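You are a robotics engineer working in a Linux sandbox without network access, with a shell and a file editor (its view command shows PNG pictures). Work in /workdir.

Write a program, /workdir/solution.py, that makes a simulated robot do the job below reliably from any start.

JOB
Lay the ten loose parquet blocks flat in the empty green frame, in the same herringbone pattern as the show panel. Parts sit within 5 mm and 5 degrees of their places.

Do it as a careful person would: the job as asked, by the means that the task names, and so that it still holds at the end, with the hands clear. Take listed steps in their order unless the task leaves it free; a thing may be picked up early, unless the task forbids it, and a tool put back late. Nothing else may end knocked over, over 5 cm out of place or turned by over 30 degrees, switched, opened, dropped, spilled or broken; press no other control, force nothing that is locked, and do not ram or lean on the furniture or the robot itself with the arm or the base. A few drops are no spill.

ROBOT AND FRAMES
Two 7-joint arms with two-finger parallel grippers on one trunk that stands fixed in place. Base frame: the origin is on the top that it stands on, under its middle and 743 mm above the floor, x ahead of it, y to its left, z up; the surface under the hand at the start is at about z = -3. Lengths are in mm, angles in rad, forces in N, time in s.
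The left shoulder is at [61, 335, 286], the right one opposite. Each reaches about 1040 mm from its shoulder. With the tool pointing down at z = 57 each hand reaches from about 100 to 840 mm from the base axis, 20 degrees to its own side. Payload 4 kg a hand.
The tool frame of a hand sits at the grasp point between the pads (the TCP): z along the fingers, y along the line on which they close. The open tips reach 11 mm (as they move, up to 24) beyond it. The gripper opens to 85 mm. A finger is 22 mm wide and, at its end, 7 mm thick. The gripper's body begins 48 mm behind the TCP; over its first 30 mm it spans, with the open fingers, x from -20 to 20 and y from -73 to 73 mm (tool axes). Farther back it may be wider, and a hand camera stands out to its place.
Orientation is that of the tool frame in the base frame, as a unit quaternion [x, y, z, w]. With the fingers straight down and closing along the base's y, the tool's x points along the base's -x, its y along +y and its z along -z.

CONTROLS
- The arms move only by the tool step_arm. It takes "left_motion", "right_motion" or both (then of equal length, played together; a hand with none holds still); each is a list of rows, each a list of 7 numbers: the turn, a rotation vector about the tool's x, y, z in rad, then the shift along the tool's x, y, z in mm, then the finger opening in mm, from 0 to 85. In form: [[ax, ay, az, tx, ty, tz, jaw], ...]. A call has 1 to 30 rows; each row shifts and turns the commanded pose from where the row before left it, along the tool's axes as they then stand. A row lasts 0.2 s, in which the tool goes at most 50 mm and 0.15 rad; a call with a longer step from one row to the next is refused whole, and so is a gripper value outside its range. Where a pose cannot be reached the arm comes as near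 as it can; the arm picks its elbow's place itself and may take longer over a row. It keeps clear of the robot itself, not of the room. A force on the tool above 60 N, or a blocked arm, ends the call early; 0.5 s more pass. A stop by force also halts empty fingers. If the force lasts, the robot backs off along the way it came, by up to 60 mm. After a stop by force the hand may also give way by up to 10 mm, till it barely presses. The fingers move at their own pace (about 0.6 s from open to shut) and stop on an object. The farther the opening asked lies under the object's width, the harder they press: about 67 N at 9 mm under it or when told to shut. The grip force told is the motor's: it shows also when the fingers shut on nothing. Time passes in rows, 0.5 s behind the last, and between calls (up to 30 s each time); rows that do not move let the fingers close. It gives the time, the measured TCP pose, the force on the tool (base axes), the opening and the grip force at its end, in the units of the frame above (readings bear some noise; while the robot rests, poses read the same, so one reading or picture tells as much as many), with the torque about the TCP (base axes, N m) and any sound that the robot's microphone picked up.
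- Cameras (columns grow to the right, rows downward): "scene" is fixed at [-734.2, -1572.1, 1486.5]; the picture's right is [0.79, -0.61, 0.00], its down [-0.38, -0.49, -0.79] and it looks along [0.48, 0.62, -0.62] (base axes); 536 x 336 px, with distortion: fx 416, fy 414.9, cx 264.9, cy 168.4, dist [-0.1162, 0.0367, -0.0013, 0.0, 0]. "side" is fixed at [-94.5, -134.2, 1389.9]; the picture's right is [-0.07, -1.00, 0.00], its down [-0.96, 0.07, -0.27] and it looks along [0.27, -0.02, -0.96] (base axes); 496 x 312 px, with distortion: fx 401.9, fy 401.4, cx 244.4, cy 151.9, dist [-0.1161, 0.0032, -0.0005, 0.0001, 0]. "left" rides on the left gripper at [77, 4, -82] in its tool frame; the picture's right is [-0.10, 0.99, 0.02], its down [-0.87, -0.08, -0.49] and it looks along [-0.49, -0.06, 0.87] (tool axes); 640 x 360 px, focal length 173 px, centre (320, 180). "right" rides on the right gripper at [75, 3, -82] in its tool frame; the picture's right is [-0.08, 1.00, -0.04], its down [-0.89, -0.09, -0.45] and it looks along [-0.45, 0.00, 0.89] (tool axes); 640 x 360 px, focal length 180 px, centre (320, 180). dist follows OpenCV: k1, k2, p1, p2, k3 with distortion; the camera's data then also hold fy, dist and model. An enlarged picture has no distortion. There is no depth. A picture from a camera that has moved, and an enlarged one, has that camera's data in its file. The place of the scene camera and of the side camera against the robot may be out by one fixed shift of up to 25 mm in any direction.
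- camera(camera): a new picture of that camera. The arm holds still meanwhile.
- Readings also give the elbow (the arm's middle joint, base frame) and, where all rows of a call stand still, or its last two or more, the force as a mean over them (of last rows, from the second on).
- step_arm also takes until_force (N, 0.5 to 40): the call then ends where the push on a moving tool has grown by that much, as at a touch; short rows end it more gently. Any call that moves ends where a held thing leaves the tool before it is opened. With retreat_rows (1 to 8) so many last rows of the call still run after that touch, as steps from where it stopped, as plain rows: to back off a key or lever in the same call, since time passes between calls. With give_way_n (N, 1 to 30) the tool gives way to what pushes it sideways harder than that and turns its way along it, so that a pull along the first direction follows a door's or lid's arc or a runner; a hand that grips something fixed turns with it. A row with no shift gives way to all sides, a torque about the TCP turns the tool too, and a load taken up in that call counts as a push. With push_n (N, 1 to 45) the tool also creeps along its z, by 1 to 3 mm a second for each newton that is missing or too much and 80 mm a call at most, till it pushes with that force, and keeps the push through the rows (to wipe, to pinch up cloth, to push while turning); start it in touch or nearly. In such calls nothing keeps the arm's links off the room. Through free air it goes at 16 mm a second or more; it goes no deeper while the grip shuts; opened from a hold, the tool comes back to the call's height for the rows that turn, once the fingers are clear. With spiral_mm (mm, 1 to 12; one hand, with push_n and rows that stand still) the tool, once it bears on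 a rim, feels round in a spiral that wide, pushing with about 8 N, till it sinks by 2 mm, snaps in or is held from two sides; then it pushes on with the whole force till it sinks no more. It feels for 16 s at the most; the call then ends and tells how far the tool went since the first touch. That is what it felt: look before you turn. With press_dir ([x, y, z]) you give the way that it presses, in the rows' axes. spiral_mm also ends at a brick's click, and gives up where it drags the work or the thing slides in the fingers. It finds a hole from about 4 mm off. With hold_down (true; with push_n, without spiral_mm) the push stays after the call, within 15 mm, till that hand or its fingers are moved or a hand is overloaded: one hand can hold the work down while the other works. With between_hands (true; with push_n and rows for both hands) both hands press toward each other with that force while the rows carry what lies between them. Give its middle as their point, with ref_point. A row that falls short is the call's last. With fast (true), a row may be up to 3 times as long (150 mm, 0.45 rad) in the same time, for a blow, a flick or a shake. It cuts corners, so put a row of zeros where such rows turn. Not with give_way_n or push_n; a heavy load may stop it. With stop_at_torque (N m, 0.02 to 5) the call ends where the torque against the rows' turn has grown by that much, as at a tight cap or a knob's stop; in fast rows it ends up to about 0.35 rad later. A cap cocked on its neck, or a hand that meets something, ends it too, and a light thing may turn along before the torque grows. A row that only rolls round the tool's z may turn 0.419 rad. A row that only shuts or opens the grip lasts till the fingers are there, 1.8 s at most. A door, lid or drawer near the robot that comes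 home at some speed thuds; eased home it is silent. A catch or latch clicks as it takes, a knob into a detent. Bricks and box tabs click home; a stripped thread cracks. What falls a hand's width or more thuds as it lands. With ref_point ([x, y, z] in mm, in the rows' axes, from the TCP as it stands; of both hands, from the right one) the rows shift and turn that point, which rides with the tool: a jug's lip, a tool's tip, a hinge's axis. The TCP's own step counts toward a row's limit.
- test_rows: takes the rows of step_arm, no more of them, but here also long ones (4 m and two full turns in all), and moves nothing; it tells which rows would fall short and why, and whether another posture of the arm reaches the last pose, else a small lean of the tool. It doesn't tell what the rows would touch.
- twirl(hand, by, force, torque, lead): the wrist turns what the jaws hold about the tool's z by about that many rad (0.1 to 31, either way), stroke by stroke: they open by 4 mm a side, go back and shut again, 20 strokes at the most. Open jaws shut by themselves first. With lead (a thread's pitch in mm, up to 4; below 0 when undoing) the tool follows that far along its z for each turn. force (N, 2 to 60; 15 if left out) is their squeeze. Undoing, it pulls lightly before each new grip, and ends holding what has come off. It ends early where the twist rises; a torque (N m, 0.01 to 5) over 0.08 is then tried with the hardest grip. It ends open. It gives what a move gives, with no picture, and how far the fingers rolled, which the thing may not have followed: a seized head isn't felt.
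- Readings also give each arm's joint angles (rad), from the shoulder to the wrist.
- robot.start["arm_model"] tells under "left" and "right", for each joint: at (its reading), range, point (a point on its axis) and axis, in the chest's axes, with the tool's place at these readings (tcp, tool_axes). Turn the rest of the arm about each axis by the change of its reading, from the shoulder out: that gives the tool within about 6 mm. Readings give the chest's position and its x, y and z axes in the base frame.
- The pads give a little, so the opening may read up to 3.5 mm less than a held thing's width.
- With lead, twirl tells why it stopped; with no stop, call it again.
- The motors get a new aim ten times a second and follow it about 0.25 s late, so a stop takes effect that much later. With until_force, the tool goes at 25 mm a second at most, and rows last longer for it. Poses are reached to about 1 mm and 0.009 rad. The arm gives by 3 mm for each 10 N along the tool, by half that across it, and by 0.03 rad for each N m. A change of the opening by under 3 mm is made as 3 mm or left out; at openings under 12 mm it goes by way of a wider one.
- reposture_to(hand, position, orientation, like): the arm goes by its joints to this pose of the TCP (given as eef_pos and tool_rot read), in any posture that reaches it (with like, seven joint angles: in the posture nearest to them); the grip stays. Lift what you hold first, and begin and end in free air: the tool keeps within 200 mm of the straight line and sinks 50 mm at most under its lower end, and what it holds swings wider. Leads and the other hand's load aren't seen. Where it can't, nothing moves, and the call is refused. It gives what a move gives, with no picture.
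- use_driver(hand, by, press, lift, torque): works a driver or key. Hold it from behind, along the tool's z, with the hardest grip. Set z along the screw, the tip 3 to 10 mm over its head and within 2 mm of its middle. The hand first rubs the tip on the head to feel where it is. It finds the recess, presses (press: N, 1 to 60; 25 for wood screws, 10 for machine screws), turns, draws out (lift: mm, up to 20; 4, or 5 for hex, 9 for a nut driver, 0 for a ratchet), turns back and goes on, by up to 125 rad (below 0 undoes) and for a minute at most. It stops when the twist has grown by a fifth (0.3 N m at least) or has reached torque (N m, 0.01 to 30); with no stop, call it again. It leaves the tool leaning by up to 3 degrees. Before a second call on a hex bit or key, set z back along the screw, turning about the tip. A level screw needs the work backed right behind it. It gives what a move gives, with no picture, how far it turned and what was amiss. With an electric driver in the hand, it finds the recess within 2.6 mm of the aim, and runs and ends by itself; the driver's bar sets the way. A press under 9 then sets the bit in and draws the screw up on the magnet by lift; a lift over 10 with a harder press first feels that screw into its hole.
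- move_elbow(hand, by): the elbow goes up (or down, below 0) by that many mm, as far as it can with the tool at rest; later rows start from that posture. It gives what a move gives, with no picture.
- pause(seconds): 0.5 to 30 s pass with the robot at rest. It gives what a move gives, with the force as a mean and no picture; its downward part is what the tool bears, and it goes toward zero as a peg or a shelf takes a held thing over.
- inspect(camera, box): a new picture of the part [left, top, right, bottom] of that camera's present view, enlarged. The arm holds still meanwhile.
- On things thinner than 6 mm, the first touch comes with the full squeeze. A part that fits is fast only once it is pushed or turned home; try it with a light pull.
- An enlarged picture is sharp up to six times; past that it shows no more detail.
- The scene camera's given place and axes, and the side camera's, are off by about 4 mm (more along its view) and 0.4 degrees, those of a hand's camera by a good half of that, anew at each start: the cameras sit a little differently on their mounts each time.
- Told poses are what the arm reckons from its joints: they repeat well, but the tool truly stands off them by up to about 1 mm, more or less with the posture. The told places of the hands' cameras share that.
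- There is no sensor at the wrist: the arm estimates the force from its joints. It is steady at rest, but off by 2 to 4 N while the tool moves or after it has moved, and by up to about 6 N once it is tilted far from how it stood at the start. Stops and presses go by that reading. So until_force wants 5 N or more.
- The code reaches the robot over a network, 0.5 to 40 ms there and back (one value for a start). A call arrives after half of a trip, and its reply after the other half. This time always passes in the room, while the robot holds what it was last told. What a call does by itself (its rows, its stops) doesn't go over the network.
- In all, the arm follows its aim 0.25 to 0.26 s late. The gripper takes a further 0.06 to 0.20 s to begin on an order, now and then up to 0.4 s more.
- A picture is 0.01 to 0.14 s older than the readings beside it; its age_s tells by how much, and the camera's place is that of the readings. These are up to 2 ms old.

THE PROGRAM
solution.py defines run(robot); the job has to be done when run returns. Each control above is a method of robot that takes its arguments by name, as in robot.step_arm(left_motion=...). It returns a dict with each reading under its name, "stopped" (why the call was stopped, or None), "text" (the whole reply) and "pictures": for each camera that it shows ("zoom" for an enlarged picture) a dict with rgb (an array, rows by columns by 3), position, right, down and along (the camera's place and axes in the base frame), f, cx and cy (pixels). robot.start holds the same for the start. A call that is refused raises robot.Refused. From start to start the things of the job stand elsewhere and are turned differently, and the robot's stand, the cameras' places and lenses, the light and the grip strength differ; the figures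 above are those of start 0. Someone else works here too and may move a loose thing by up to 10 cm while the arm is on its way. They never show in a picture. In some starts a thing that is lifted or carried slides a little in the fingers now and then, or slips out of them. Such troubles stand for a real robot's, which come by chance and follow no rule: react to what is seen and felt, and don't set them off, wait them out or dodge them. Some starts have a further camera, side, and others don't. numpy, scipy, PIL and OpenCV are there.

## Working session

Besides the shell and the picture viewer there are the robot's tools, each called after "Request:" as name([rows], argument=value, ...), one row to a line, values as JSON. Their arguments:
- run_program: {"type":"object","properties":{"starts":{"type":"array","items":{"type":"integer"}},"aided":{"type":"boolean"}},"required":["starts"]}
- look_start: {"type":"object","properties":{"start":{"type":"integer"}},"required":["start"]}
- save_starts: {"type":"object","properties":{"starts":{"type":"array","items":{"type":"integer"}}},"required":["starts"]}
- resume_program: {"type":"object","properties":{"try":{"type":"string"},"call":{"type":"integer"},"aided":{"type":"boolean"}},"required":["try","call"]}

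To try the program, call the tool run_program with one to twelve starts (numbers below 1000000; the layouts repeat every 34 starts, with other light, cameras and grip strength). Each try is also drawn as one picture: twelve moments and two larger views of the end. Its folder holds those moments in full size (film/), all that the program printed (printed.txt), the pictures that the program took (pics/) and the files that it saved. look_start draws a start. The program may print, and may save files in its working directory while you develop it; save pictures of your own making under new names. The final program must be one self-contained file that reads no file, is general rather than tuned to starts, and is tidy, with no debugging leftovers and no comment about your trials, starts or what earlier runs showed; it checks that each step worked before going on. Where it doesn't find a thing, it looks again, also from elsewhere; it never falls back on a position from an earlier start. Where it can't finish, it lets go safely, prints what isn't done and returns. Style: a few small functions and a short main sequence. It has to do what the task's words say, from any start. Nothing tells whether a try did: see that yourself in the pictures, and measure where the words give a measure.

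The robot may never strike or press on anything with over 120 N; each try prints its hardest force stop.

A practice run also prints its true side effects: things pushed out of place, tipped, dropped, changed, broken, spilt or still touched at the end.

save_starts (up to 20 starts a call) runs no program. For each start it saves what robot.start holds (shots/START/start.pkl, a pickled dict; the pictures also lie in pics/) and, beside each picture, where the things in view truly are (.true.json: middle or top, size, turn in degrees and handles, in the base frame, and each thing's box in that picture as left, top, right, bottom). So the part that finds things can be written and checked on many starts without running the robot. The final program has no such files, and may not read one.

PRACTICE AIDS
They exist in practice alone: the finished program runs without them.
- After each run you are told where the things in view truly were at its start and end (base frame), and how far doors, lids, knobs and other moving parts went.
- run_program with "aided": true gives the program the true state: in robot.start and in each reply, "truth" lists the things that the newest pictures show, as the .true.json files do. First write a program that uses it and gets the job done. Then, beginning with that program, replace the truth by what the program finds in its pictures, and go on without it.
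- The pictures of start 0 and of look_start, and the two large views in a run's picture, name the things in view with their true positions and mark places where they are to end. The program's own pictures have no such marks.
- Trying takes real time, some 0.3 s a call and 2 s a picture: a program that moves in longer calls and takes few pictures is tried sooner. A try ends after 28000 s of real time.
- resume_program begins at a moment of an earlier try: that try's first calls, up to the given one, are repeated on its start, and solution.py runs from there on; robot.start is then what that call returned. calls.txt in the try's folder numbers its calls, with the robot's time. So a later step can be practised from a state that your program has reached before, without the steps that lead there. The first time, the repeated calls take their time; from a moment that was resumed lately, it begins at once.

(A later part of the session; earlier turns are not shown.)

Request:
run_program(starts=[0,3,4,8,16,21], aided=true)

```text
start 0: the program ran to its end; ended at 1514 s after 754 calls; force stops 0; side effects: hb block8 was dropped, not set down; picture: runs/011_start0/film.png
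truly, at the start (base frame, mm): long smoked oak block middle [372.0, 160.0, 7.0], turned 90.0 degrees; long oak block middle [128.0, 152.0, 7.0], turned -39.0 degrees; long oak block middle [263.0, 181.0, 7.0], turned 72.0 degrees; short smoked oak block middle [182.0, -366.0, 7.0], turned 74.0 degrees; long oak block middle [598.0, 190.0, 7.0], turned 143.0 degrees; square smoked oak block middle [125.0, -532.0, 7.0], turned 175.0 degrees; square smoked oak block middle [499.0, -399.0, 7.0], turned -97.0 degrees; short smoked oak block middle [390.0, -381.0, 7.0], turned -38.0 degrees; long oak block middle [457.0, -266.0, 7.0], turned 103.0 degrees; long smoked oak block middle [391.0, -579.0, 7.0], turned -157.0 degrees; show panel middle [627.0, -177.0, 134.0], turned -93.0 degrees; parquet frame middle [287.0, -117.0, 9.0], turned -92.0 degrees
truly, at the end (base frame, mm): long smoked oak block middle [314.0, -3.0, 19.0], turned -2.0 degrees; long oak block middle [220.0, -46.0, 19.0], turned -92.0 degrees; long oak block middle [264.0, -92.0, 19.0], turned 88.0 degrees; short smoked oak block middle [238.0, -183.0, 19.0], turned -2.0 degrees; long oak block middle [308.0, -139.0, 19.0], turned -92.0 degrees; square smoked oak block middle [356.0, -95.0, 19.0], turned 178.0 degrees; square smoked oak block middle [217.0, -137.0, 19.0], turned -2.0 degrees; short smoked oak block middle [334.0, -49.0, 19.0], turned -2.0 degrees; long oak block middle [354.0, -189.0, 19.0], turned 88.0 degrees; long smoked oak block middle [260.0, -229.0, 19.0], turned -2.0 degrees

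start 3: the program ran to its end; ended at 1603 s after 867 calls; force stops 0; side effects: none; picture: runs/011_start3/film.png
truly, at the start (base frame, mm): long smoked oak block middle [186.0, 282.0, 3.0], turned -106.0 degrees; long oak block middle [115.0, -14.0, 3.0], turned 105.0 degrees; long oak block middle [733.0, -34.0, 3.0], turned 178.0 degrees; short smoked oak block middle [327.0, 241.0, 3.0], turned 121.0 degrees; long oak block middle [741.0, -100.0, 3.0], turned 179.0 degrees; square smoked oak block middle [199.0, 124.0, 3.0], turned 166.0 degrees; square smoked oak block middle [228.0, -221.0, 3.0], turned -30.0 degrees; short smoked oak block middle [225.0, 17.0, 3.0], turned -22.0 degrees; long oak block middle [781.0, -218.0, 3.0], turned 87.0 degrees; long smoked oak block middle [742.0, 98.0, 3.0], turned -93.0 degrees; show panel middle [472.0, -267.0, 132.0], turned 169.0 degrees; parquet frame middle [455.0, 7.0, 5.0], turned 173.0 degrees
truly, at the end (base frame, mm): long smoked oak block middle [567.0, -29.0, 15.0], turned 83.0 degrees; long oak block middle [432.0, -12.0, 15.0], turned 173.0 degrees; long oak block middle [532.0, 68.0, 15.0], turned 173.0 degrees; short smoked oak block middle [394.0, 61.0, 15.0], turned 83.0 degrees; long oak block middle [482.0, 28.0, 15.0], turned 173.0 degrees; square smoked oak block middle [442.0, 79.0, 15.0], turned 83.0 degrees; square smoked oak block middle [472.0, -62.0, 15.0], turned -97.0 degrees; short smoked oak block middle [520.0, -47.0, 15.0], turned -97.0 degrees; long oak block middle [381.0, -52.0, 15.0], turned 173.0 degrees; long smoked oak block middle [347.0, 44.0, 15.0], turned 83.0 degrees; parquet frame middle [455.0, 7.0, 5.0], turned 173.0 degrees

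start 4: the program ran to its end; ended at 2542 s after 1205 calls; force stops 0; side effects: hb block8 was dropped, not set down; picture: runs/011_start4/film.png
truly, at the start (base frame, mm): long smoked oak block middle [244.0, 583.0, 5.0], turned 110.0 degrees; long oak block middle [4.0, 453.0, 5.0], turned 45.0 degrees; long oak block middle [142.0, 560.0, 5.0], turned -61.0 degrees; short smoked oak block middle [237.0, -39.0, 5.0], turned -96.0 degrees; long oak block middle [153.0, -118.0, 5.0], turned -82.0 degrees; square smoked oak block middle [355.0, 46.0, 5.0], turned -50.0 degrees; square smoked oak block middle [90.0, 100.0, 5.0], turned -73.0 degrees; short smoked oak block middle [550.0, -67.0, 5.0], turned -48.0 degrees; long oak block middle [385.0, 610.0, 5.0], turned -111.0 degrees; long smoked oak block middle [421.0, -104.0, 5.0], turned 82.0 degrees; show panel middle [579.0, 271.0, 133.0], turned -91.0 degrees; parquet frame middle [277.0, 254.0, 7.0], turned -84.0 degrees; wax carton middle [578.0, 884.0, 58.0], turned -80.0 degrees
truly, at the end (base frame, mm): long smoked oak block middle [276.0, 139.0, 24.0], turned 6.0 degrees; long oak block middle [4.0, 453.0, 5.0], turned 45.0 degrees; long oak block middle [300.0, 239.0, 17.0], turned -84.0 degrees; short smoked oak block middle [234.0, 184.0, 17.0], turned -174.0 degrees; long oak block middle [248.0, 281.0, 17.0], turned 96.0 degrees; square smoked oak block middle [205.0, 240.0, 17.0], turned 6.0 degrees; square smoked oak block middle [343.0, 289.0, 17.0], turned -174.0 degrees; short smoked oak block middle [314.0, 339.0, 17.0], turned 6.0 degrees; long oak block middle [373.0, 463.0, 5.0], turned 179.0 degrees; long smoked oak block middle [283.0, 383.0, 17.0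], turned -174.0 degrees; parquet frame middle [275.0, 262.0, 7.0], turned -84.0 degrees; show panel middle [579.0, 271.0, 133.0], turned -91.0 degrees

start 8: the program ran to its end; ended at 1937 s after 1142 calls; force stops 0; side effects: none; picture: runs/011_start8/film.png
truly, at the start (base frame, mm): long smoked oak block middle [348.0, -77.0, 11.0], turned -97.0 degrees; long oak block middle [554.0, -41.0, 11.0], turned 4.0 degrees; long oak block middle [276.0, 508.0, 11.0], turned -76.0 degrees; short smoked oak block middle [186.0, -212.0, 11.0], turned 62.0 degrees; long oak block middle [362.0, 477.0, 11.0], turned -89.0 degrees; square smoked oak block middle [76.0, 117.0, 11.0], turned 163.0 degrees; square smoked oak block middle [435.0, -240.0, 11.0], turned -150.0 degrees; short smoked oak block middle [271.0, -74.0, 11.0], turned -87.0 degrees; long oak block middle [487.0, 483.0, 11.0], turned -6.0 degrees; long smoked oak block middle [163.0, 530.0, 11.0], turned -43.0 degrees; show panel middle [631.0, 206.0, 138.0], turned -89.0 degrees; parquet frame middle [296.0, 201.0, 13.0], turned -89.0 degrees
truly, at the end (base frame, mm): long smoked oak block middle [271.0, 75.0, 24.0], turned 2.0 degrees; long oak block middle [267.0, 231.0, 24.0], turned 92.0 degrees; long oak block middle [394.0, 353.0, 42.0], turned -75.0 degrees; short smoked oak block middle [245.0, 127.0, 24.0], turned 2.0 degrees; long oak block middle [320.0, 181.0, 24.0], turned -88.0 degrees; square smoked oak block middle [371.0, 234.0, 24.0], turned -178.0 degrees; square smoked oak block middle [218.0, 177.0, 24.0], turned -178.0 degrees; short smoked oak block middle [342.0, 284.0, 24.0], turned 2.0 degrees; long oak block middle [374.0, 130.0, 24.0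], turned -89.0 degrees; long smoked oak block middle [160.0, 532.0, 11.0], turned -44.0 degrees

start 16: the program ran to its end; ended at 1807 s after 894 calls; force stops 0; side effects: none; picture: runs/011_start16/film.png
truly, at the start (base frame, mm): long smoked oak block middle [183.0, -219.0, 5.0], turned 120.0 degrees; long oak block middle [776.0, 83.0, 5.0], turned -161.0 degrees; long oak block middle [210.0, 50.0, 5.0], turned -3.0 degrees; short smoked oak block middle [351.0, 214.0, 5.0], turned 50.0 degrees; long oak block middle [729.0, 246.0, 5.0], turned 20.0 degrees; square smoked oak block middle [113.0, 159.0, 5.0], turned 9.0 degrees; square smoked oak block middle [92.0, 17.0, 5.0], turned -22.0 degrees; short smoked oak block middle [651.0, -284.0, 5.0], turned 80.0 degrees; long oak block middle [195.0, -34.0, 5.0], turned 174.0 degrees; long smoked oak block middle [769.0, -37.0, 5.0], turned 136.0 degrees; show panel middle [440.0, -251.0, 121.0], turned 176.0 degrees; parquet frame middle [480.0, -14.0, 7.0], turned 177.0 degrees
truly, at the end (base frame, mm): long smoked oak block middle [367.0, 15.0, 17.0], turned -93.0 degrees; long oak block middle [410.0, -80.0, 17.0], turned 177.0 degrees; long oak block middle [554.0, 52.0, 17.0], turned -3.0 degrees; short smoked oak block middle [549.0, -62.0, 17.0], turned 87.0 degrees; long oak block middle [458.0, -35.0, 17.0], turned -3.0 degrees; square smoked oak block middle [462.0, 56.0, 17.0], turned -93.0 degrees; square smoked oak block middle [502.0, -83.0, 17.0], turned 87.0 degrees; short smoked oak block middle [416.0, 35.0, 17.0], turned -93.0 degrees; long oak block middle [506.0, 9.0, 17.0], turned 177.0 degrees; long smoked oak block middle [595.0, -42.0, 17.0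], turned 87.0 degrees; show panel middle [440.0, -251.0, 121.0], turned 176.0 degrees; parquet frame middle [481.0, -14.0, 7.0], turned 177.0 degrees

start 21: the program ran to its end; ended at 1477 s after 786 calls; force stops 0; side effects: hb block7 was dropped, not set down; picture: runs/011_start21/film.png
truly, at the start (base frame, mm): long smoked oak block middle [147.0, -139.0, 10.0], turned 79.0 degrees; long oak block middle [152.0, 466.0, 10.0], turned 92.0 degrees; long oak block middle [619.0, 11.0, 10.0], turned 171.0 degrees; short smoked oak block middle [405.0, -69.0, 10.0], turned 127.0 degrees; long oak block middle [453.0, 546.0, 10.0], turned -111.0 degrees; square smoked oak block middle [257.0, -94.0, 10.0], turned 74.0 degrees; square smoked oak block middle [93.0, 56.0, 10.0], turned -123.0 degrees; short smoked oak block middle [255.0, 46.0, 10.0], turned -93.0 degrees; long oak block middle [670.0, 492.0, 10.0], turned -72.0 degrees; long smoked oak block middle [335.0, 598.0, 10.0], turned -4.0 degrees; parquet frame middle [394.0, 293.0, 12.0], turned -95.0 degrees; show panel middle [687.0, 216.0, 128.0], turned -98.0 degrees
truly, at the end (base frame, mm): long smoked oak block middle [361.0, 180.0, 22.0], turned 175.0 degrees; long oak block middle [414.0, 270.0, 22.0], turned 85.0 degrees; long oak block middle [459.0, 218.0, 22.0], turned -95.0 degrees; short smoked oak block middle [341.0, 229.0, 22.0], turned 175.0 degrees; long oak block middle [330.0, 369.0, 22.0], turned -95.0 degrees; square smoked oak block middle [322.0, 277.0, 22.0], turned -5.0 degrees; square smoked oak block middle [464.0, 312.0, 22.0], turned -5.0 degrees; short smoked oak block middle [445.0, 360.0, 22.0], turned -5.0 degrees; long oak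 block middle [372.0, 319.0, 22.0], turned -95.0 degrees; long smoked oak block middle [426.0, 408.0, 22.0], turned -5.0 degrees
```

```bash
cd /workdir; cat > sm.sh <<'E'
#!/bin/sh
# sm.sh RUN START : short story of a try
grep -E "Looking|Not done|All ten|cpu|Trace|Error|drop|stray|shove" runs/$1_start$2/out.txt | sed -E 's/DEV //; s/Looking again: //; s/\.[0-9]+([] ])/\1/g; s/  +/ /g' | cut -c1-110
E
chmod +x sm.sh; sed -i 's/ s\/\\.\[0-9\]+(\[\] \])\/\\1\/g;/ s\/([0-9][0-9])\\.[0-9]*\/\\1\/g;/' sm.sh; for s in 0 21; do echo == $s; ./sm.sh 011 $s; done
```

```text
== 0
[161] drop [ 197 -286 126 ]
[162] a block slipped out of the right hand
[199] a block slipped out of the left hand
[266] drop [334 -18 113]
[267] a block slipped out of the left hand
[291] stray [335 -18] 4 [0.91, 0.39] (3, True) False [334 -21 40] [-0.01 -0.02]
[373] drop [ 274 -234 115]
[374] a block slipped out of the right hand
[398] stray [ 275 -234] 4 [0.66, 0.47] (3, False) False [ 273 -234 29] [-0.07 -0.2 ]
[407] the fingers missed a block
[438] stray [ 245 -234] 4 [0.86, 0.5] (3, False) False [ 274 -231 19] [-0.01 -0.02]
[438] shove left [ 274 -230 53] [-16 3.31 0. ]
[466] the left arm refused: it found no way there; nothing moved
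[492] stray [ 258 -227] 4 [0.78, 0.67] (3, False) False [ 260 -230 19] [-0.01 -0.03]
[503] drop [ 361 -194 114]
[504] a block slipped out of the left hand
[527] stray [ 362 -193] 4 [0.98, 0.77] (3, True) False [ 354 -186 25] [-0. 0.21]
[535] shove right [ 352 -186 59] [ -0.91 -24 0. ]
[567] stray [ 351 -211] 4 [0.99, 0.78] (3, True) False [ 354 -187 25 ] [-0. -0.19]
[575] shove right [ 352 -187 59] [ -0.81 -24 0. ]
[607] stray [ 351 -211] 4 [0.75, 0.67] (3, True) False [ 353 -186 23] [0.02 0.03]
[615] shove right [ 353 -186 57] [ -0.68 -24 0. ]
[647] stray [ 352 -210] 4 [0.77, 0.57] (3, True) False [ 353 -187 24] [0.03 0. ]
[655] stray [ 258 -227] 4 [0.83, 0.53] (3, True) False [ 352 -188 23] [-0.04 -0.02]
[655] shove right [ 353 -188 57] [ -1.61 -54 0. ]
[687] stray [ 351 -242] 4 [0.8, 0.74] (3, True) False [ 353 -188 23] [0.05 0.04]
[695] shove right [ 353 -188 57 ] [ -1.58 -54 0. ]
[727] stray [ 352 -243] 4 [0.92, 0.7] (3, True) False [ 353 -188 21] [-0.01 -0.03]
[750] All ten blocks are laid as the panel shows.
[750] cpu 160
== 21
[67] a block slipped out of the left hand
[101] a block slipped out of the left hand
[142] a block slipped out of the left hand
[169] stray [389 553] 4 [0.22, 0.21] (3, True) False [362 436 34] [-0.03 0.18]
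[180] drop [427 426 112]
[181] a block slipped out of the left hand
[206] stray [427 426] 4 [0.97, 0.33] (3, False) False [423 404 31] [-0.11 0.11]
[272] drop [333 108 103]
[273] a block slipped out of the right hand
[331] drop [521 481 109]
[332] a block slipped out of the left hand
[389] drop [443 359 117]
[390] a block slipped out of the left hand
[414] stray [444 359] 4 [0.98, 0.49] (2, False) False [444 357 23] [0.03 0.02]
[425] drop [359 204 117 ]
[426] a block slipped out of the left hand
[451] stray [359 204] 4 [0.96, 0.23] (2, False) False [360 202 22] [0.01 0. ]
[489] a block slipped out of the left hand
[595] drop [304 114 99]
[596] a block slipped out of the right hand
[657] drop [352 109 114]
[658] a block slipped out of the left hand
[707] shove left [619 3.99 43 ] [-54 8.73 0. ]
[779] All ten blocks are laid as the panel shows.
[779] cpu 148
```

```bash
cd /workdir && ls && wc -l src/*.py
```

```text
__pycache__
build.sh
dv.py
ed.py
ev.py
exp_calib.py
kin.py
lg.py
mont.py
pan.pkl
pics
runs
shots
sm.sh
solution.py
src
start0
t1.py
t10.py
t11.py
t12.py
t13.py
t14.py
t15.py
t16.py
t17.py
t18.py
t19.py
t2.py
t20.py
t21.py
t3.py
t4.py
t5.py
t6.py
t7.py
t8.py
t9.py
tr.py
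truths.txt
v
  140 src/a_head.py
  381 src/b_view.py
  179 src/c_arm.py
  177 src/d_site.py
  211 src/e_plan.py
  347 src/f_work.py
   45 src/z_dev.py
 1480 total
```

```bash
cd /workdir && cat src/a_head.py src/b_view.py
```

```text
"""Lay the loose parquet blocks in the green frame, in the pattern of the show panel.

Lengths are in mm, angles in rad, poses are 4 x 4 matrices in the base frame.
"""
from collections import Counter
from contextlib import suppress
from dataclasses import dataclass, replace
from functools import partial
from itertools import product

import cv2
import numpy as np
from numpy.linalg import inv, norm
from scipy import ndimage
from scipy.optimize import least_squares
from scipy.sparse.csgraph import dijkstra
from scipy.spatial.transform import Rotation

# Proportions of the parquet set; its scale is measured.
PITCH, JOINT, THICKNESS = 48.0, 0.8, 22.0
COLUMNS, ROWS = 6, 4
RIM_OUTER, RIM_INNER = np.array([162.2, 114.2]), np.array([144.2, 96.2])
FLOOR_HEIGHT, RIM_HEIGHT = 12.0, 26.0
PANEL_TILT, PANEL_FACE, PANEL_FOOT = 1.085, (0.0, -42.5, 134.0), (180.0, 105.0)

GREEN, WARM, BRIGHT = (-1, 2, -1), (1, 0, -1), (0.4, 0.4, 0.4)
RANDOM = np.random.default_rng(0)


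class Setback(Exception):
    """A step did not work out."""


# ---------------------------------------------------------------- geometry

def pose(position=(0, 0, 0), rotvec=(0, 0, 0)):
    """Pose from a position and a rotation vector; both may be stacks."""
    position, rotvec = np.broadcast_arrays(np.array(position, float), np.array(rotvec, float))
    stack = position.shape[:-1]
    result = np.tile(np.eye(4), stack + (1, 1))
    result[..., :3, :3] = Rotation.from_rotvec(rotvec.reshape(-1, 3).copy()).as_matrix().reshape(stack + (3, 3))
    result[..., :3, 3] = position
    return result


def level(x=0.0, y=0.0, z=0.0, yaw=0.0):
    """Pose that is turned about z only."""
    x, y, z, yaw = np.broadcast_arrays(x, y, z, yaw)
    return pose(np.stack([x, y, z], -1), np.stack([0 * yaw, 0 * yaw, yaw], -1))


def nudge(values):
    """Pose from six numbers: a shift and a rotation vector."""
    return pose(values[..., :3], values[..., 3:6])


def moved(poses, points):
    return points @ np.swapaxes(poses[..., :3, :3], -1, -2) + poses[..., None, :3, 3]


def rotvec_of(poses):
    return Rotation.from_matrix(poses[..., :3, :3]).as_rotvec()


def yaw_of(placed):
    return np.arctan2(placed[1, 0], placed[0, 0])


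def lattice(*axes):
    return np.array(list(product(*axes)), float)


def outline(half, z, count):
    """Points round a level rectangle, so many a side, and the outward direction at each."""
    steps = (np.arange(count) + 0.5) / count * 2 - 1
    unit = np.vstack([lattice(steps, (-1, 1), [0]), lattice((-1, 1), steps, [0])])
    return unit * (half[0], half[1], 0) + (0, 0, z), np.trunc(unit)


@dataclass(eq=False)
class Box:
    pose: np.ndarray
    half: np.ndarray
    tint, bevel = GREEN, 0.0

    @property
    def centre(self):
        return self.pose[:3, 3]

    def carried_by(self, base):
        return replace(self, pose=base @ self.pose)

    def points(self, count=2):
        return moved(self.pose, lattice(*[np.linspace(-1, 1, count)] * 3) * self.half)

    def bounds(self):
        return self.points().min(0), self.points().max(0)

    def distance(self, points):
        """Signed distance of the points from the surface."""
        beyond = np.abs((points - self.centre) @ self.pose[:3, :3]) - self.half
        return norm(np.maximum(beyond, 0), axis=-1) + np.minimum(beyond.max(-1), 0)


class Rod:
    """A cylinder with round ends."""

    def __init__(self, start, end, radius):
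        self.start, self.span, self.radius = np.array(start, float), np.subtract(end, start), radius

    def points(self, count=2):
        around = lattice(*[(-1, -0.4, 0.4, 1)] * 3)
        around *= self.radius / norm(around, axis=1, keepdims=True)
        return np.vstack([self.start + share * self.span + around for share in np.linspace(0, 1, count)])

    def distance(self, points):
        share = np.clip((points - self.start) @ self.span / (self.span @ self.span), 0, 1)
        return norm(points - self.start - share[..., None] * self.span, axis=-1) - self.radius


@dataclass(eq=False)
class Block(Box):
    """A block, or its place in the pattern. Its x runs along the grain."""
    cells: int
    oak: bool
    tint, bevel = WARM, 1.0

    @property
    def kind(self):
        return self.cells, bool(self.oak)

    @property
    def on_edge(self):
        return self.half[2] > self.half[1]


def block_half(cells, scale):
    return np.array([cells * PITCH - JOINT, PITCH - JOINT, THICKNESS]) * scale / 2


# ---------------------------------------------------------------- pictures

ANY_WAY, LYING_FLAT = (5, 5, 5, 0.1, 0.1, 0.1), (5, 5, 1, 1e-4, 1e-4, 0.1)
RIM = Box(level(z=RIM_HEIGHT / 2), np.r_[RIM_OUTER, RIM_HEIGHT / 2])


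def tip_reach(opening):
    """How far the fingertips stand beyond the TCP."""
    return np.interp(opening, (0, 25, 47, 60, 72, 85), (24, 23.5, 21.3, 18.8, 15.6, 11))


def finger_points(opening, side):
    """Corners of one finger with its linkage, in the tool frame."""
    gap, tip = opening / 2, tip_reach(opening)
    parts = (lattice((-12, 12), (gap - 0.5, gap + 9), (tip + 1, tip - 38)),
             lattice((-15, 15), (gap, gap + 20), [tip - 40]),
             lattice((-20, 20), (5, 73), [-52]))
    return [np.vstack(pair) * [1, side, 1] for pair in zip(parts, parts[1:])]


def camera_pose(picture):
    axes = np.transpose([picture[key] for key in ("right", "down", "along")])
    return pose(picture["position"], Rotation.from_matrix(axes).as_rotvec())


class View:
    """A picture of a hand camera."""

    def __init__(self, picture, arm):
        self.arm, self.tool, self.told = arm, arm.pose, camera_pose(picture)
        self.focal, self.middle = picture["f"], np.array([picture["cx"], picture["cy"]]) - 0.5
        self.rgb = cv2.GaussianBlur(np.asarray(picture["rgb"], np.float32), (0, 0), 0.7)
        self.clear = np.ones(self.rgb.shape[:2], np.uint8)
        palm = lattice((-20, 20), (-73, 73), (-48, -75))
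        for part in finger_points(arm.opening, 1) + finger_points(arm.opening, -1) + [palm]:
            self.cover(moved(self.tool, part))

    @property
    def pose(self):
        return self.told @ self.arm.mount_error

    def project(self, points):
        local = moved(inv(self.pose), points)
        return self.middle + self.focal * local[..., :2] / np.maximum(local[..., 2:], 1.0)

    def hull(self, points):
        """The pixels within the hull of these points."""
        points, mask = points[moved(inv(self.pose), points)[:, 2] > 10], np.zeros_like(self.clear)
        if len(points):
            cv2.fillConvexPoly(mask, cv2.convexHull(self.project(points).round().astype(np.int32)), 1)
        return mask > 0

    def cover(self, points):
        self.clear[self.hull(points)] = 0

    def sample(self, image, points):
        """The image's values where the points appear; zero where they are not in view."""
        column, row = np.moveaxis(self.project(points).round().astype(int), -1, 0)
        height, width = self.clear.shape
        inside = (column >= 0) & (column < width) & (row >= 0) & (row < height)
        return (image * self.clear)[row * inside, column * inside] * inside

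    def table_colour(self):
        """The table is the bluest large surface within reach."""
        spots = lattice(range(-50, 800, 8), range(-650, 650, 8), [0])
        colours = np.stack([self.sample(self.rgb[..., k], spots) for k in range(3)], -1)
        colours = colours[colours.min(1) > 30]
        red, green, blue = np.log(colours).T
        blueness = np.where(2 * green - red - blue < 0.24, blue - red, -1)
        return np.median(colours[blueness >= np.percentile(blueness, 85) - 0.08], 0)

    def sort_pixels(self):
        """Tell the materials apart by how their colours differ from the table's."""
        red, green, blue = np.moveaxis(np.log(self.rgb / self.table_colour() + 0.04), -1, 0)
        warmth, light = red - blue, (red + green + blue) / 3
        self.green = (green - red > 0.1) & (2 * green - red - blue > 0.15)
        self.table = (np.abs(warmth) < 0.14) & (light > -0.8) & ~self.green
        self.wood = warmth > np.interp(light, (-0.45, -0.15), (0.31, 0.44))
        self.oak = self.wood & (light + 0.6 * warmth > 0.18)


def top_edges(view, box, placed):
    """Points on the edges of a box's top, and for each its normal in the picture, pixels a mm, tint and blur.

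    Brightness is the tint where the box's darker side shows. A mere sliver of that side blurs the edge.
    """
    points, outward = outline(box.half, box.half[2], 24)
    stack = [points, points + np.cross(outward, (0, 0, 1)), points + outward, points - (0, 0, 1)]
    pixels, ahead, *beside = view.project(moved(placed, np.stack(stack)))
    normals = (ahead - pixels)[:, ::-1] * (1, -1) / (norm(ahead - pixels, axis=1, keepdims=True) + 1e-9)
    out, down = ((beside - pixels) * normals).sum(2)
    side = down[:, None] * 2 * box.half[2]
    sliver, tints = (side > 0) & (side < 4), np.where(side < 4, box.tint, BRIGHT)
    in_view = view.sample(1, moved(placed, points)) > 0
    points -= outward * box.bevel * np.where(side < 4, 0.4, 1) + sliver * (0, 0, box.half[2])
    return [values[in_view] for values in (points, normals, np.hypot(out, down / 2), tints, 1 + sliver * side / 2)]


def nearest_edges(view, pixels, normals, reach, tints):
    """How far along each normal the picture has its clearest edge, and a weight for it.

    Edges count far more where the tint is stronger on their inner side.
    """
    offsets = np.arange(-reach.max(initial=2) - 3, reach.max(initial=2) + 3.1, 0.5)
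    sideways = np.multiply.outer((-1.5, 0, 1.5), normals[:, ::-1] * (1, -1))[:, :, None]
    spots = np.moveaxis(pixels[:, None] + offsets[:, None] * normals[:, None] + sideways, -1, 0)[::-1]
    profiles = np.stack([ndimage.map_coordinates(view.rgb[..., k], spots, order=1).mean(0) for k in range(3)], -1)
    usable = ndimage.minimum_filter1d(ndimage.map_coordinates(view.clear, spots, order=0).min(0), 13)[:, 6:-6]
    tinted, offsets = (np.log(profiles + 6) * tints[:, None]).sum(-1), offsets[6:-6]
    contrast = norm(profiles[:, 7:-5] - profiles[:, 5:-7], axis=-1) * usable
    merit = np.sqrt(contrast) * np.clip((tinted[:, :-12] - tinted[:, 12:]) / 0.25, 0.2, 1)
    away = np.abs(offsets / reach[:, None])
    peak = (merit * (1 - 0.4 * away ** 2) * (away < 1.1)).argmax(1)
    near = np.abs(np.arange(len(offsets)) - peak[:, None]) <= 3
    crest = np.maximum(contrast - 0.7 * (contrast * near).max(1, keepdims=True), 0) * near + 1e-9
    return crest @ offsets / crest.sum(1), np.minimum(merit[np.arange(len(peak)), peak] / 3, 1)


def fit_edges(views, box, place, spread, reaches):
    """Fit the numbers x, which are about 0 +- spread, so that a box at place(x, view) lies on the pictures' edges.

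    Edges are sought within each reach in turn. Returns x and the share of the box's outline that agrees with it.
    """
    spread = np.array(spread, float)
    x = np.zeros(len(spread))
    for reach in reaches:
        matches, weights, spans = [], [], []
        for view in views:
            points, normals, zoom, tints, blur = top_edges(view, box, place(x, view))
            pixels, span = view.project(moved(place(x, view), points)), np.clip(reach * zoom, 2, 30)
            offsets, weight = nearest_edges(view, pixels, normals, span, tints)
            matches.append((view, points, normals / blur, pixels + offsets[:, None] * normals))
            weights, spans = np.r_[weights, weight], np.r_[spans, span]

        def misses(x):
            return np.concatenate([((view.project(moved(place(x, view), points)) - found) * normals).sum(1)
                                   for view, points, normals, found in matches])

        for _ in range(3):
            trust = weights / np.sqrt(1 + (4 * misses(x) / spans) ** 2)
            x = least_squares(lambda x: np.r_[misses(x) * trust, x / spread], x, x_scale=spread, max_nfev=3).x
    return x, ((np.abs(misses(x)) < spans / 2) & (weights > 0.2)).sum() / max((weights > 0).sum(), 20)


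def best_trial(score, centre, spread, count):
    """Maximise a score of several numbers by random trials that close in on the best ones."""
    spread = np.array(spread, float)
    trials = centre + RANDOM.uniform(-1, 1, (count, len(spread))) * spread
    step = spread * 2 * count ** (-1 / len(spread))
    for _ in range(14):
        scores = np.concatenate([score(part) for part in np.array_split(trials, len(trials) // 4000 + 1)])
        best = trials[np.argsort(-scores)[:20]]
        trials = np.repeat(best, 30, 0)
        trials += RANDOM.normal(size=trials.shape) * step * RANDOM.uniform(0.1, 1, (len(trials), 1))
        trials = np.vstack([best, np.clip(trials, centre - spread, centre + spread)])
        step *= 0.75
    return best[0], scores.max()


def ring_score(views, poses, scales):
    """How much greener the rim of a frame at these poses is than what lies beside it."""
    middle = (RIM_OUTER + RIM_INNER) / 2
    points = np.vstack([outline(middle + offset, RIM_HEIGHT - 3, 4)[0] for offset in (-4, 4, -20, 20)])
    weights = np.repeat([1, 1, -0.5, -0.5], 16) / 32
    placed = moved(poses, points * scales[:, None, None])
    return sum(view.sample(view.green, placed) @ weights for view in views)


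def rim_pose(frame, scale):
    """What places and sizes RIM for a frame with this pose and scale."""
    return frame @ np.diag([scale] * 3 + [1]) @ RIM.pose


def find_frame(views):
    """The likeliest pose (on the table, x along the long side) and scale of the frame."""
    found, _ = best_trial(lambda x: ring_score(views, level(*x.T[:4]), x[:, 4]),
                          (400, 0, -5, 0, 1), (300, 480, 10, np.pi / 2 + 0.1, 0.12), 60000)
    return level(*found[:4]), found[4]


def calibrate(views, arms, frame, scale):
    """Fit the frame and the cameras' seats on their mounts together. Returns the frame's pose and scale."""
    def place(x, view):
        error = nudge(x[5:].reshape(2, 6)[arms.index(view.arm)])
        return view.pose @ inv(view.pose @ error) @ rim_pose(frame @ level(*x[:4]), scale + x[4])

    spread = [5, 5, 5, 0.03, 0.03] + [2.5, 2.5, 3.5, 0.004, 0.004, 0.004] * 2
    x, agreement = fit_edges(views, RIM, place, spread, (12, 6, 3, 1))
    if agreement < 0.5:
        raise Setback("the green frame was not found")
    for arm, error in zip(arms, x[5:].reshape(2, 6)):
        arm.mount_error = arm.mount_error @ nudge(error)
    return frame @ level(*x[:4]), scale + x[4]


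def fit_box(views, box, spread, reaches=(10, 5, 2, 1)):
    """The pose near the box's own that fits the views best, and the share of its outline that agrees."""
    x, agreement = fit_edges(views, box, lambda x, _: box.pose @ nudge(x), spread, reaches)
    return box.pose @ nudge(x), agreement


def grain_runs_across(view, block):
    """Whether the streaks on the block's top run along its y."""
    steps = np.linspace(-0.8, 0.8, 80)
    spots = moved(block.pose, lattice(steps, steps, [1]) * block.half)
    face = np.ma.masked_equal(view.sample(view.rgb.sum(2), spots).reshape(80, 80), 0)
    along, across = (np.ma.std((part[3:] - part[:-3]).mean(1)) for part in (face.T, face))
    return across > along


def panel_face(foot, scale):
    """Pose of the surface of the panel's blocks."""
    return foot @ pose(np.multiply.outer(scale, PANEL_FACE), (PANEL_TILT, 0, 0))


def find_panel(views, frame):
    """Pose of the show panel's foot, and its scale. It stands near the frame and faces it."""
    inside = lattice((-120, -40, 40, 120), (-70, 0, 70), [0])

    def foot(x):
        return frame @ level(yaw=x[..., 0]) @ level(y=x[..., 1], yaw=x[..., 2])

    def back(x):
        return panel_face(foot(x), x[..., 3]) @ level(z=-(FLOOR_HEIGHT + THICKNESS) * x[..., 3])

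    def score(x):
        wood = sum(view.sample(view.wood, moved(panel_face(foot(x), x[:, 3]), inside)).mean(1) for view in views)
        return ring_score(views, back(x), x[:, 3]) + 0.2 * wood

    found, best = best_trial(score, (np.pi / 2, 350, 0, 1), (np.pi, 160, 0.7, 0.1), 60000)
    if best < 1.5:
        raise Setback("the show panel was not found")
    found += fit_edges(views, RIM, lambda x, _: rim_pose(back(found + x), found[3] + x[3]),
                       (0.02, 6, 0.03, 0.02), (10, 5, 2))[0]
    return foot(found), found[3]


def panel_boxes(foot, scale):
    face = panel_face(foot, scale)
    parts = ((foot, (0, 0, 5), (*PANEL_FOOT, 5)), (foot, (0, 45, 65), (PANEL_FOOT[0], 60, 65)),
             (face, (0, 0, -17), (*RIM_OUTER, 17)), (face, (0, 24, -41), (PANEL_FOOT[0], 149, 7)))
    return [Box(base @ pose(np.multiply(at, scale)), np.multiply(half, scale)) for base, at, half in parts]


def oak_shares(views, surface, scale):
    """For each cell of a pattern with this surface: the share of light oak in the wood seen there."""
    cells = lattice(np.arange(COLUMNS) - (COLUMNS - 1) / 2, np.arange(ROWS) - (ROWS - 1) / 2, [0])
    spots = (cells[:, None] + lattice(*[(-0.25, 0, 0.25)] * 2, [0])) * PITCH * scale
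    oak = sum(view.sample(view.oak, moved(surface, spots)).sum(1) for view in views)
    wood = sum(view.sample(view.wood, moved(surface, spots)).sum(1) for view in views)
    return np.where(wood >= 5, oak / np.maximum(wood, 1), np.nan).reshape(COLUMNS, ROWS)


def read_pattern(views, face, scale):
    """A pattern's pieces as (column, row, cells, oak): light ones lie along the rows, dark ones across."""
    shares = oak_shares(views, face, scale)
    pieces = []
    for oak, joined in ((True, [[0, 1, 0]] * 3), (False, [[0] * 3, [1] * 3, [0] * 3])):
        labels, count = ndimage.label((shares > 0.5) == oak, joined)
        for cells in (np.argwhere(labels == k + 1) for k in range(count)):
            pieces.append((*cells.mean(0) - ((COLUMNS - 1) / 2, (ROWS - 1) / 2), len(cells), oak))
    if np.isnan(shares).any() or len(pieces) != 10 or max(piece[2] for piece in pieces) > 3:
        raise Setback("the pattern could not be read")
    return pieces


# ---------------------------------------------------------------- what lies on the table

class Plan:
    """A map of the table from above, made from several views."""

    def __init__(self, views, centre, reach, step, foot, top):
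        self.corner, self.step = np.subtract(centre, reach), step
        cells = np.moveaxis(np.indices([int(2 * reach / step)] * 2), 0, -1)
        self.points = np.dstack([self.corner + cells * step, np.full(cells.shape[:2], foot)])
        raised = self.points + (0, 0, top - foot)
        table, solid, oak, seen = np.zeros((4, *cells.shape[:2]))
        for view in views:
            weight = (view.pose[2, 3] / norm(self.points - view.pose[:3, 3], axis=-1) ** 2) ** 2
            material = view.table + 2 * view.green + 3 * view.wood + view.oak
            low, high = view.sample(material, self.points), view.sample(material, raised)
            table += low == 1
            stands = (high >= 3) & (low != 1)
            solid += weight * stands
            oak += weight * (stands & (high == 4))
            seen += weight * ((high > 0) | (low == 1))
        self.table = table > 0
        self.solid, self.oak = solid > 0.55 * seen, oak > 0.5 * solid

    def inside(self, points, margin=0.0):
        """The cells within a margin of the hull of these points."""
        cells = ((points[:, :2] - self.corner) / self.step).round().astype(np.int32)
        mask = cv2.fillConvexPoly(np.zeros(self.table.shape, np.uint8), cv2.convexHull(cells[:, ::-1].copy()), 1)
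        return self.depth(mask == 0) <= margin

    def depth(self, mask):
        """How far each cell lies within the mask."""
        return cv2.distanceTransform(mask.astype(np.uint8), cv2.DIST_L2, 5) * self.step

    def signed_depth(self, mask):
        return self.depth(mask) - self.depth(~mask)

    def thick(self, mask, radius):
        """The parts of the mask that a disc of this radius fits into."""
        return self.depth(self.depth(mask) <= radius) <= radius

    def lookup(self, image, points):
        cells = np.clip(((points[..., :2] - self.corner) / self.step).round().astype(int), 0, len(image) - 1)
        return image[cells[..., 0], cells[..., 1]]

    def blocks(self, allowed, scale):
        """The blocks that account for the patches of wood within the allowed cells."""
        labels = ndimage.label(self.thick(self.solid, 8))[0]
        depth, found = self.depth(labels > 0), []
        for patch in (labels == k for k in np.unique(labels[allowed])[1:]):
            while 11 < depth[patch].max(initial=0) < 56 * scale and allowed[patch].mean() > 0.8:
                block = best_rectangle(self.points[patch], self.step, scale)
                if block is None:
                    break
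                covered = patch & self.inside(block.points(), 2)
                block.oak = self.oak[covered].mean() > 0.5
                found.append(block)
                patch &= ~covered
        return found


def best_rectangle(points, step, scale):
    """The block that covers most of these map cells and fewest others, unless it is mostly empty."""
    middle = points.mean(0)
    reach = norm(points - middle, axis=1).max() + 10
    bins = np.arange(-reach, reach, step)
    best, best_gain = None, -0.2
    for yaw in np.radians(np.arange(0, 180, 2)):
        turned = level(*middle, yaw)
        counts = np.histogram2d(*moved(inv(turned), points).T[:2], [bins, bins])[0]
        for cells in (1, 2, 3):
            half = block_half(cells, scale)
            size = (2 * half[:2] / step).round().astype(int)
            fill = ndimage.gaussian_filter(ndimage.uniform_filter(counts, size, mode="constant"), 0.6)
            gain = (fill.max() - 0.55) * cells
            if gain > best_gain:
                x, y = bins[list(np.unravel_index(fill.argmax(), fill.shape))] + size % 2 * step / 2
                best, best_gain = Block(turned @ level(x, y, half[2]), half, cells, False), gain
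    return best


def resting_poses(relief, half, x, y, yaw):
    """How a block comes to rest when it is let down at each of these spots. relief tells the heights below."""
    sole = lattice(np.linspace(-1, 1, int(half[0] / 8) + 2), np.linspace(-1, 1, 4), [0]) * (half - 3.5)
    slopes = lattice(*[(0, -5, 5, -10, 10, -16, 16, -24, 24)] * 2) / half[:2]
    slopes = slopes[norm(slopes, axis=1) < 0.8]
    heights = (relief(moved(level(x, y, 0, yaw), sole))[:, None] - slopes @ sole[:, :2].T).max(2)
    along, across = np.arctan(slopes[heights.argmin(1)]).T
    return level(x, y, heights.min(1), yaw) @ pose(rotvec=np.c_[across, -along, 0 * x]) @ level(z=half[2])


def find_stray(views, block, relief, others):
    """The pose, up to a hand's width from its own, of a block that may rest on anything, and how well it agrees."""
    top = lattice(np.linspace(-0.85, 0.85, 2 * block.cells + 1), (-0.6, 0.6), [1]) * block.half
    rim, outward = outline(block.half, block.half[2], 4)
    clues = []
    for view in views:
        wood = view.oak if block.oak else view.wood & ~view.oak
        fresh = wood & ~np.any([view.hull(other.points()) for other in others if other.oak == block.oak], 0)
        clues.append((view, wood - 0.5 + fresh / 2, np.log(view.rgb.sum(2) + 20)))

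    def score(poses):
        total, face, sides = 0, moved(poses, top), [moved(poses, rim + step * outward) for step in (-4, 4)]
        for view, merit, light in clues:
            inner, outer = (view.sample(light, points) for points in sides)
            edges = np.minimum(np.abs(inner - outer) / 0.25, 1) * (inner * outer > 0)
            total += view.sample(merit, face).mean(1) + (edges - view.sample(merit == 1, sides[1]) / 2).mean(1)
        return total

    found = best_trial(lambda x: score(resting_poses(relief, block.half, *x.T)),
                       (*block.centre[:2], 0), (110, 110, np.pi / 2 + 0.1), 24000)[0]
    rest = resting_poses(relief, block.half, *found[:, None])[0]
    found = best_trial(lambda x: score(rest @ nudge(x)), np.zeros(6), (6, 6, 6, 0.2, 0.15, 0.1), 1000)[0]
    return fit_box(views, replace(block, pose=rest @ nudge(found)), ANY_WAY, (6, 3, 2))
```

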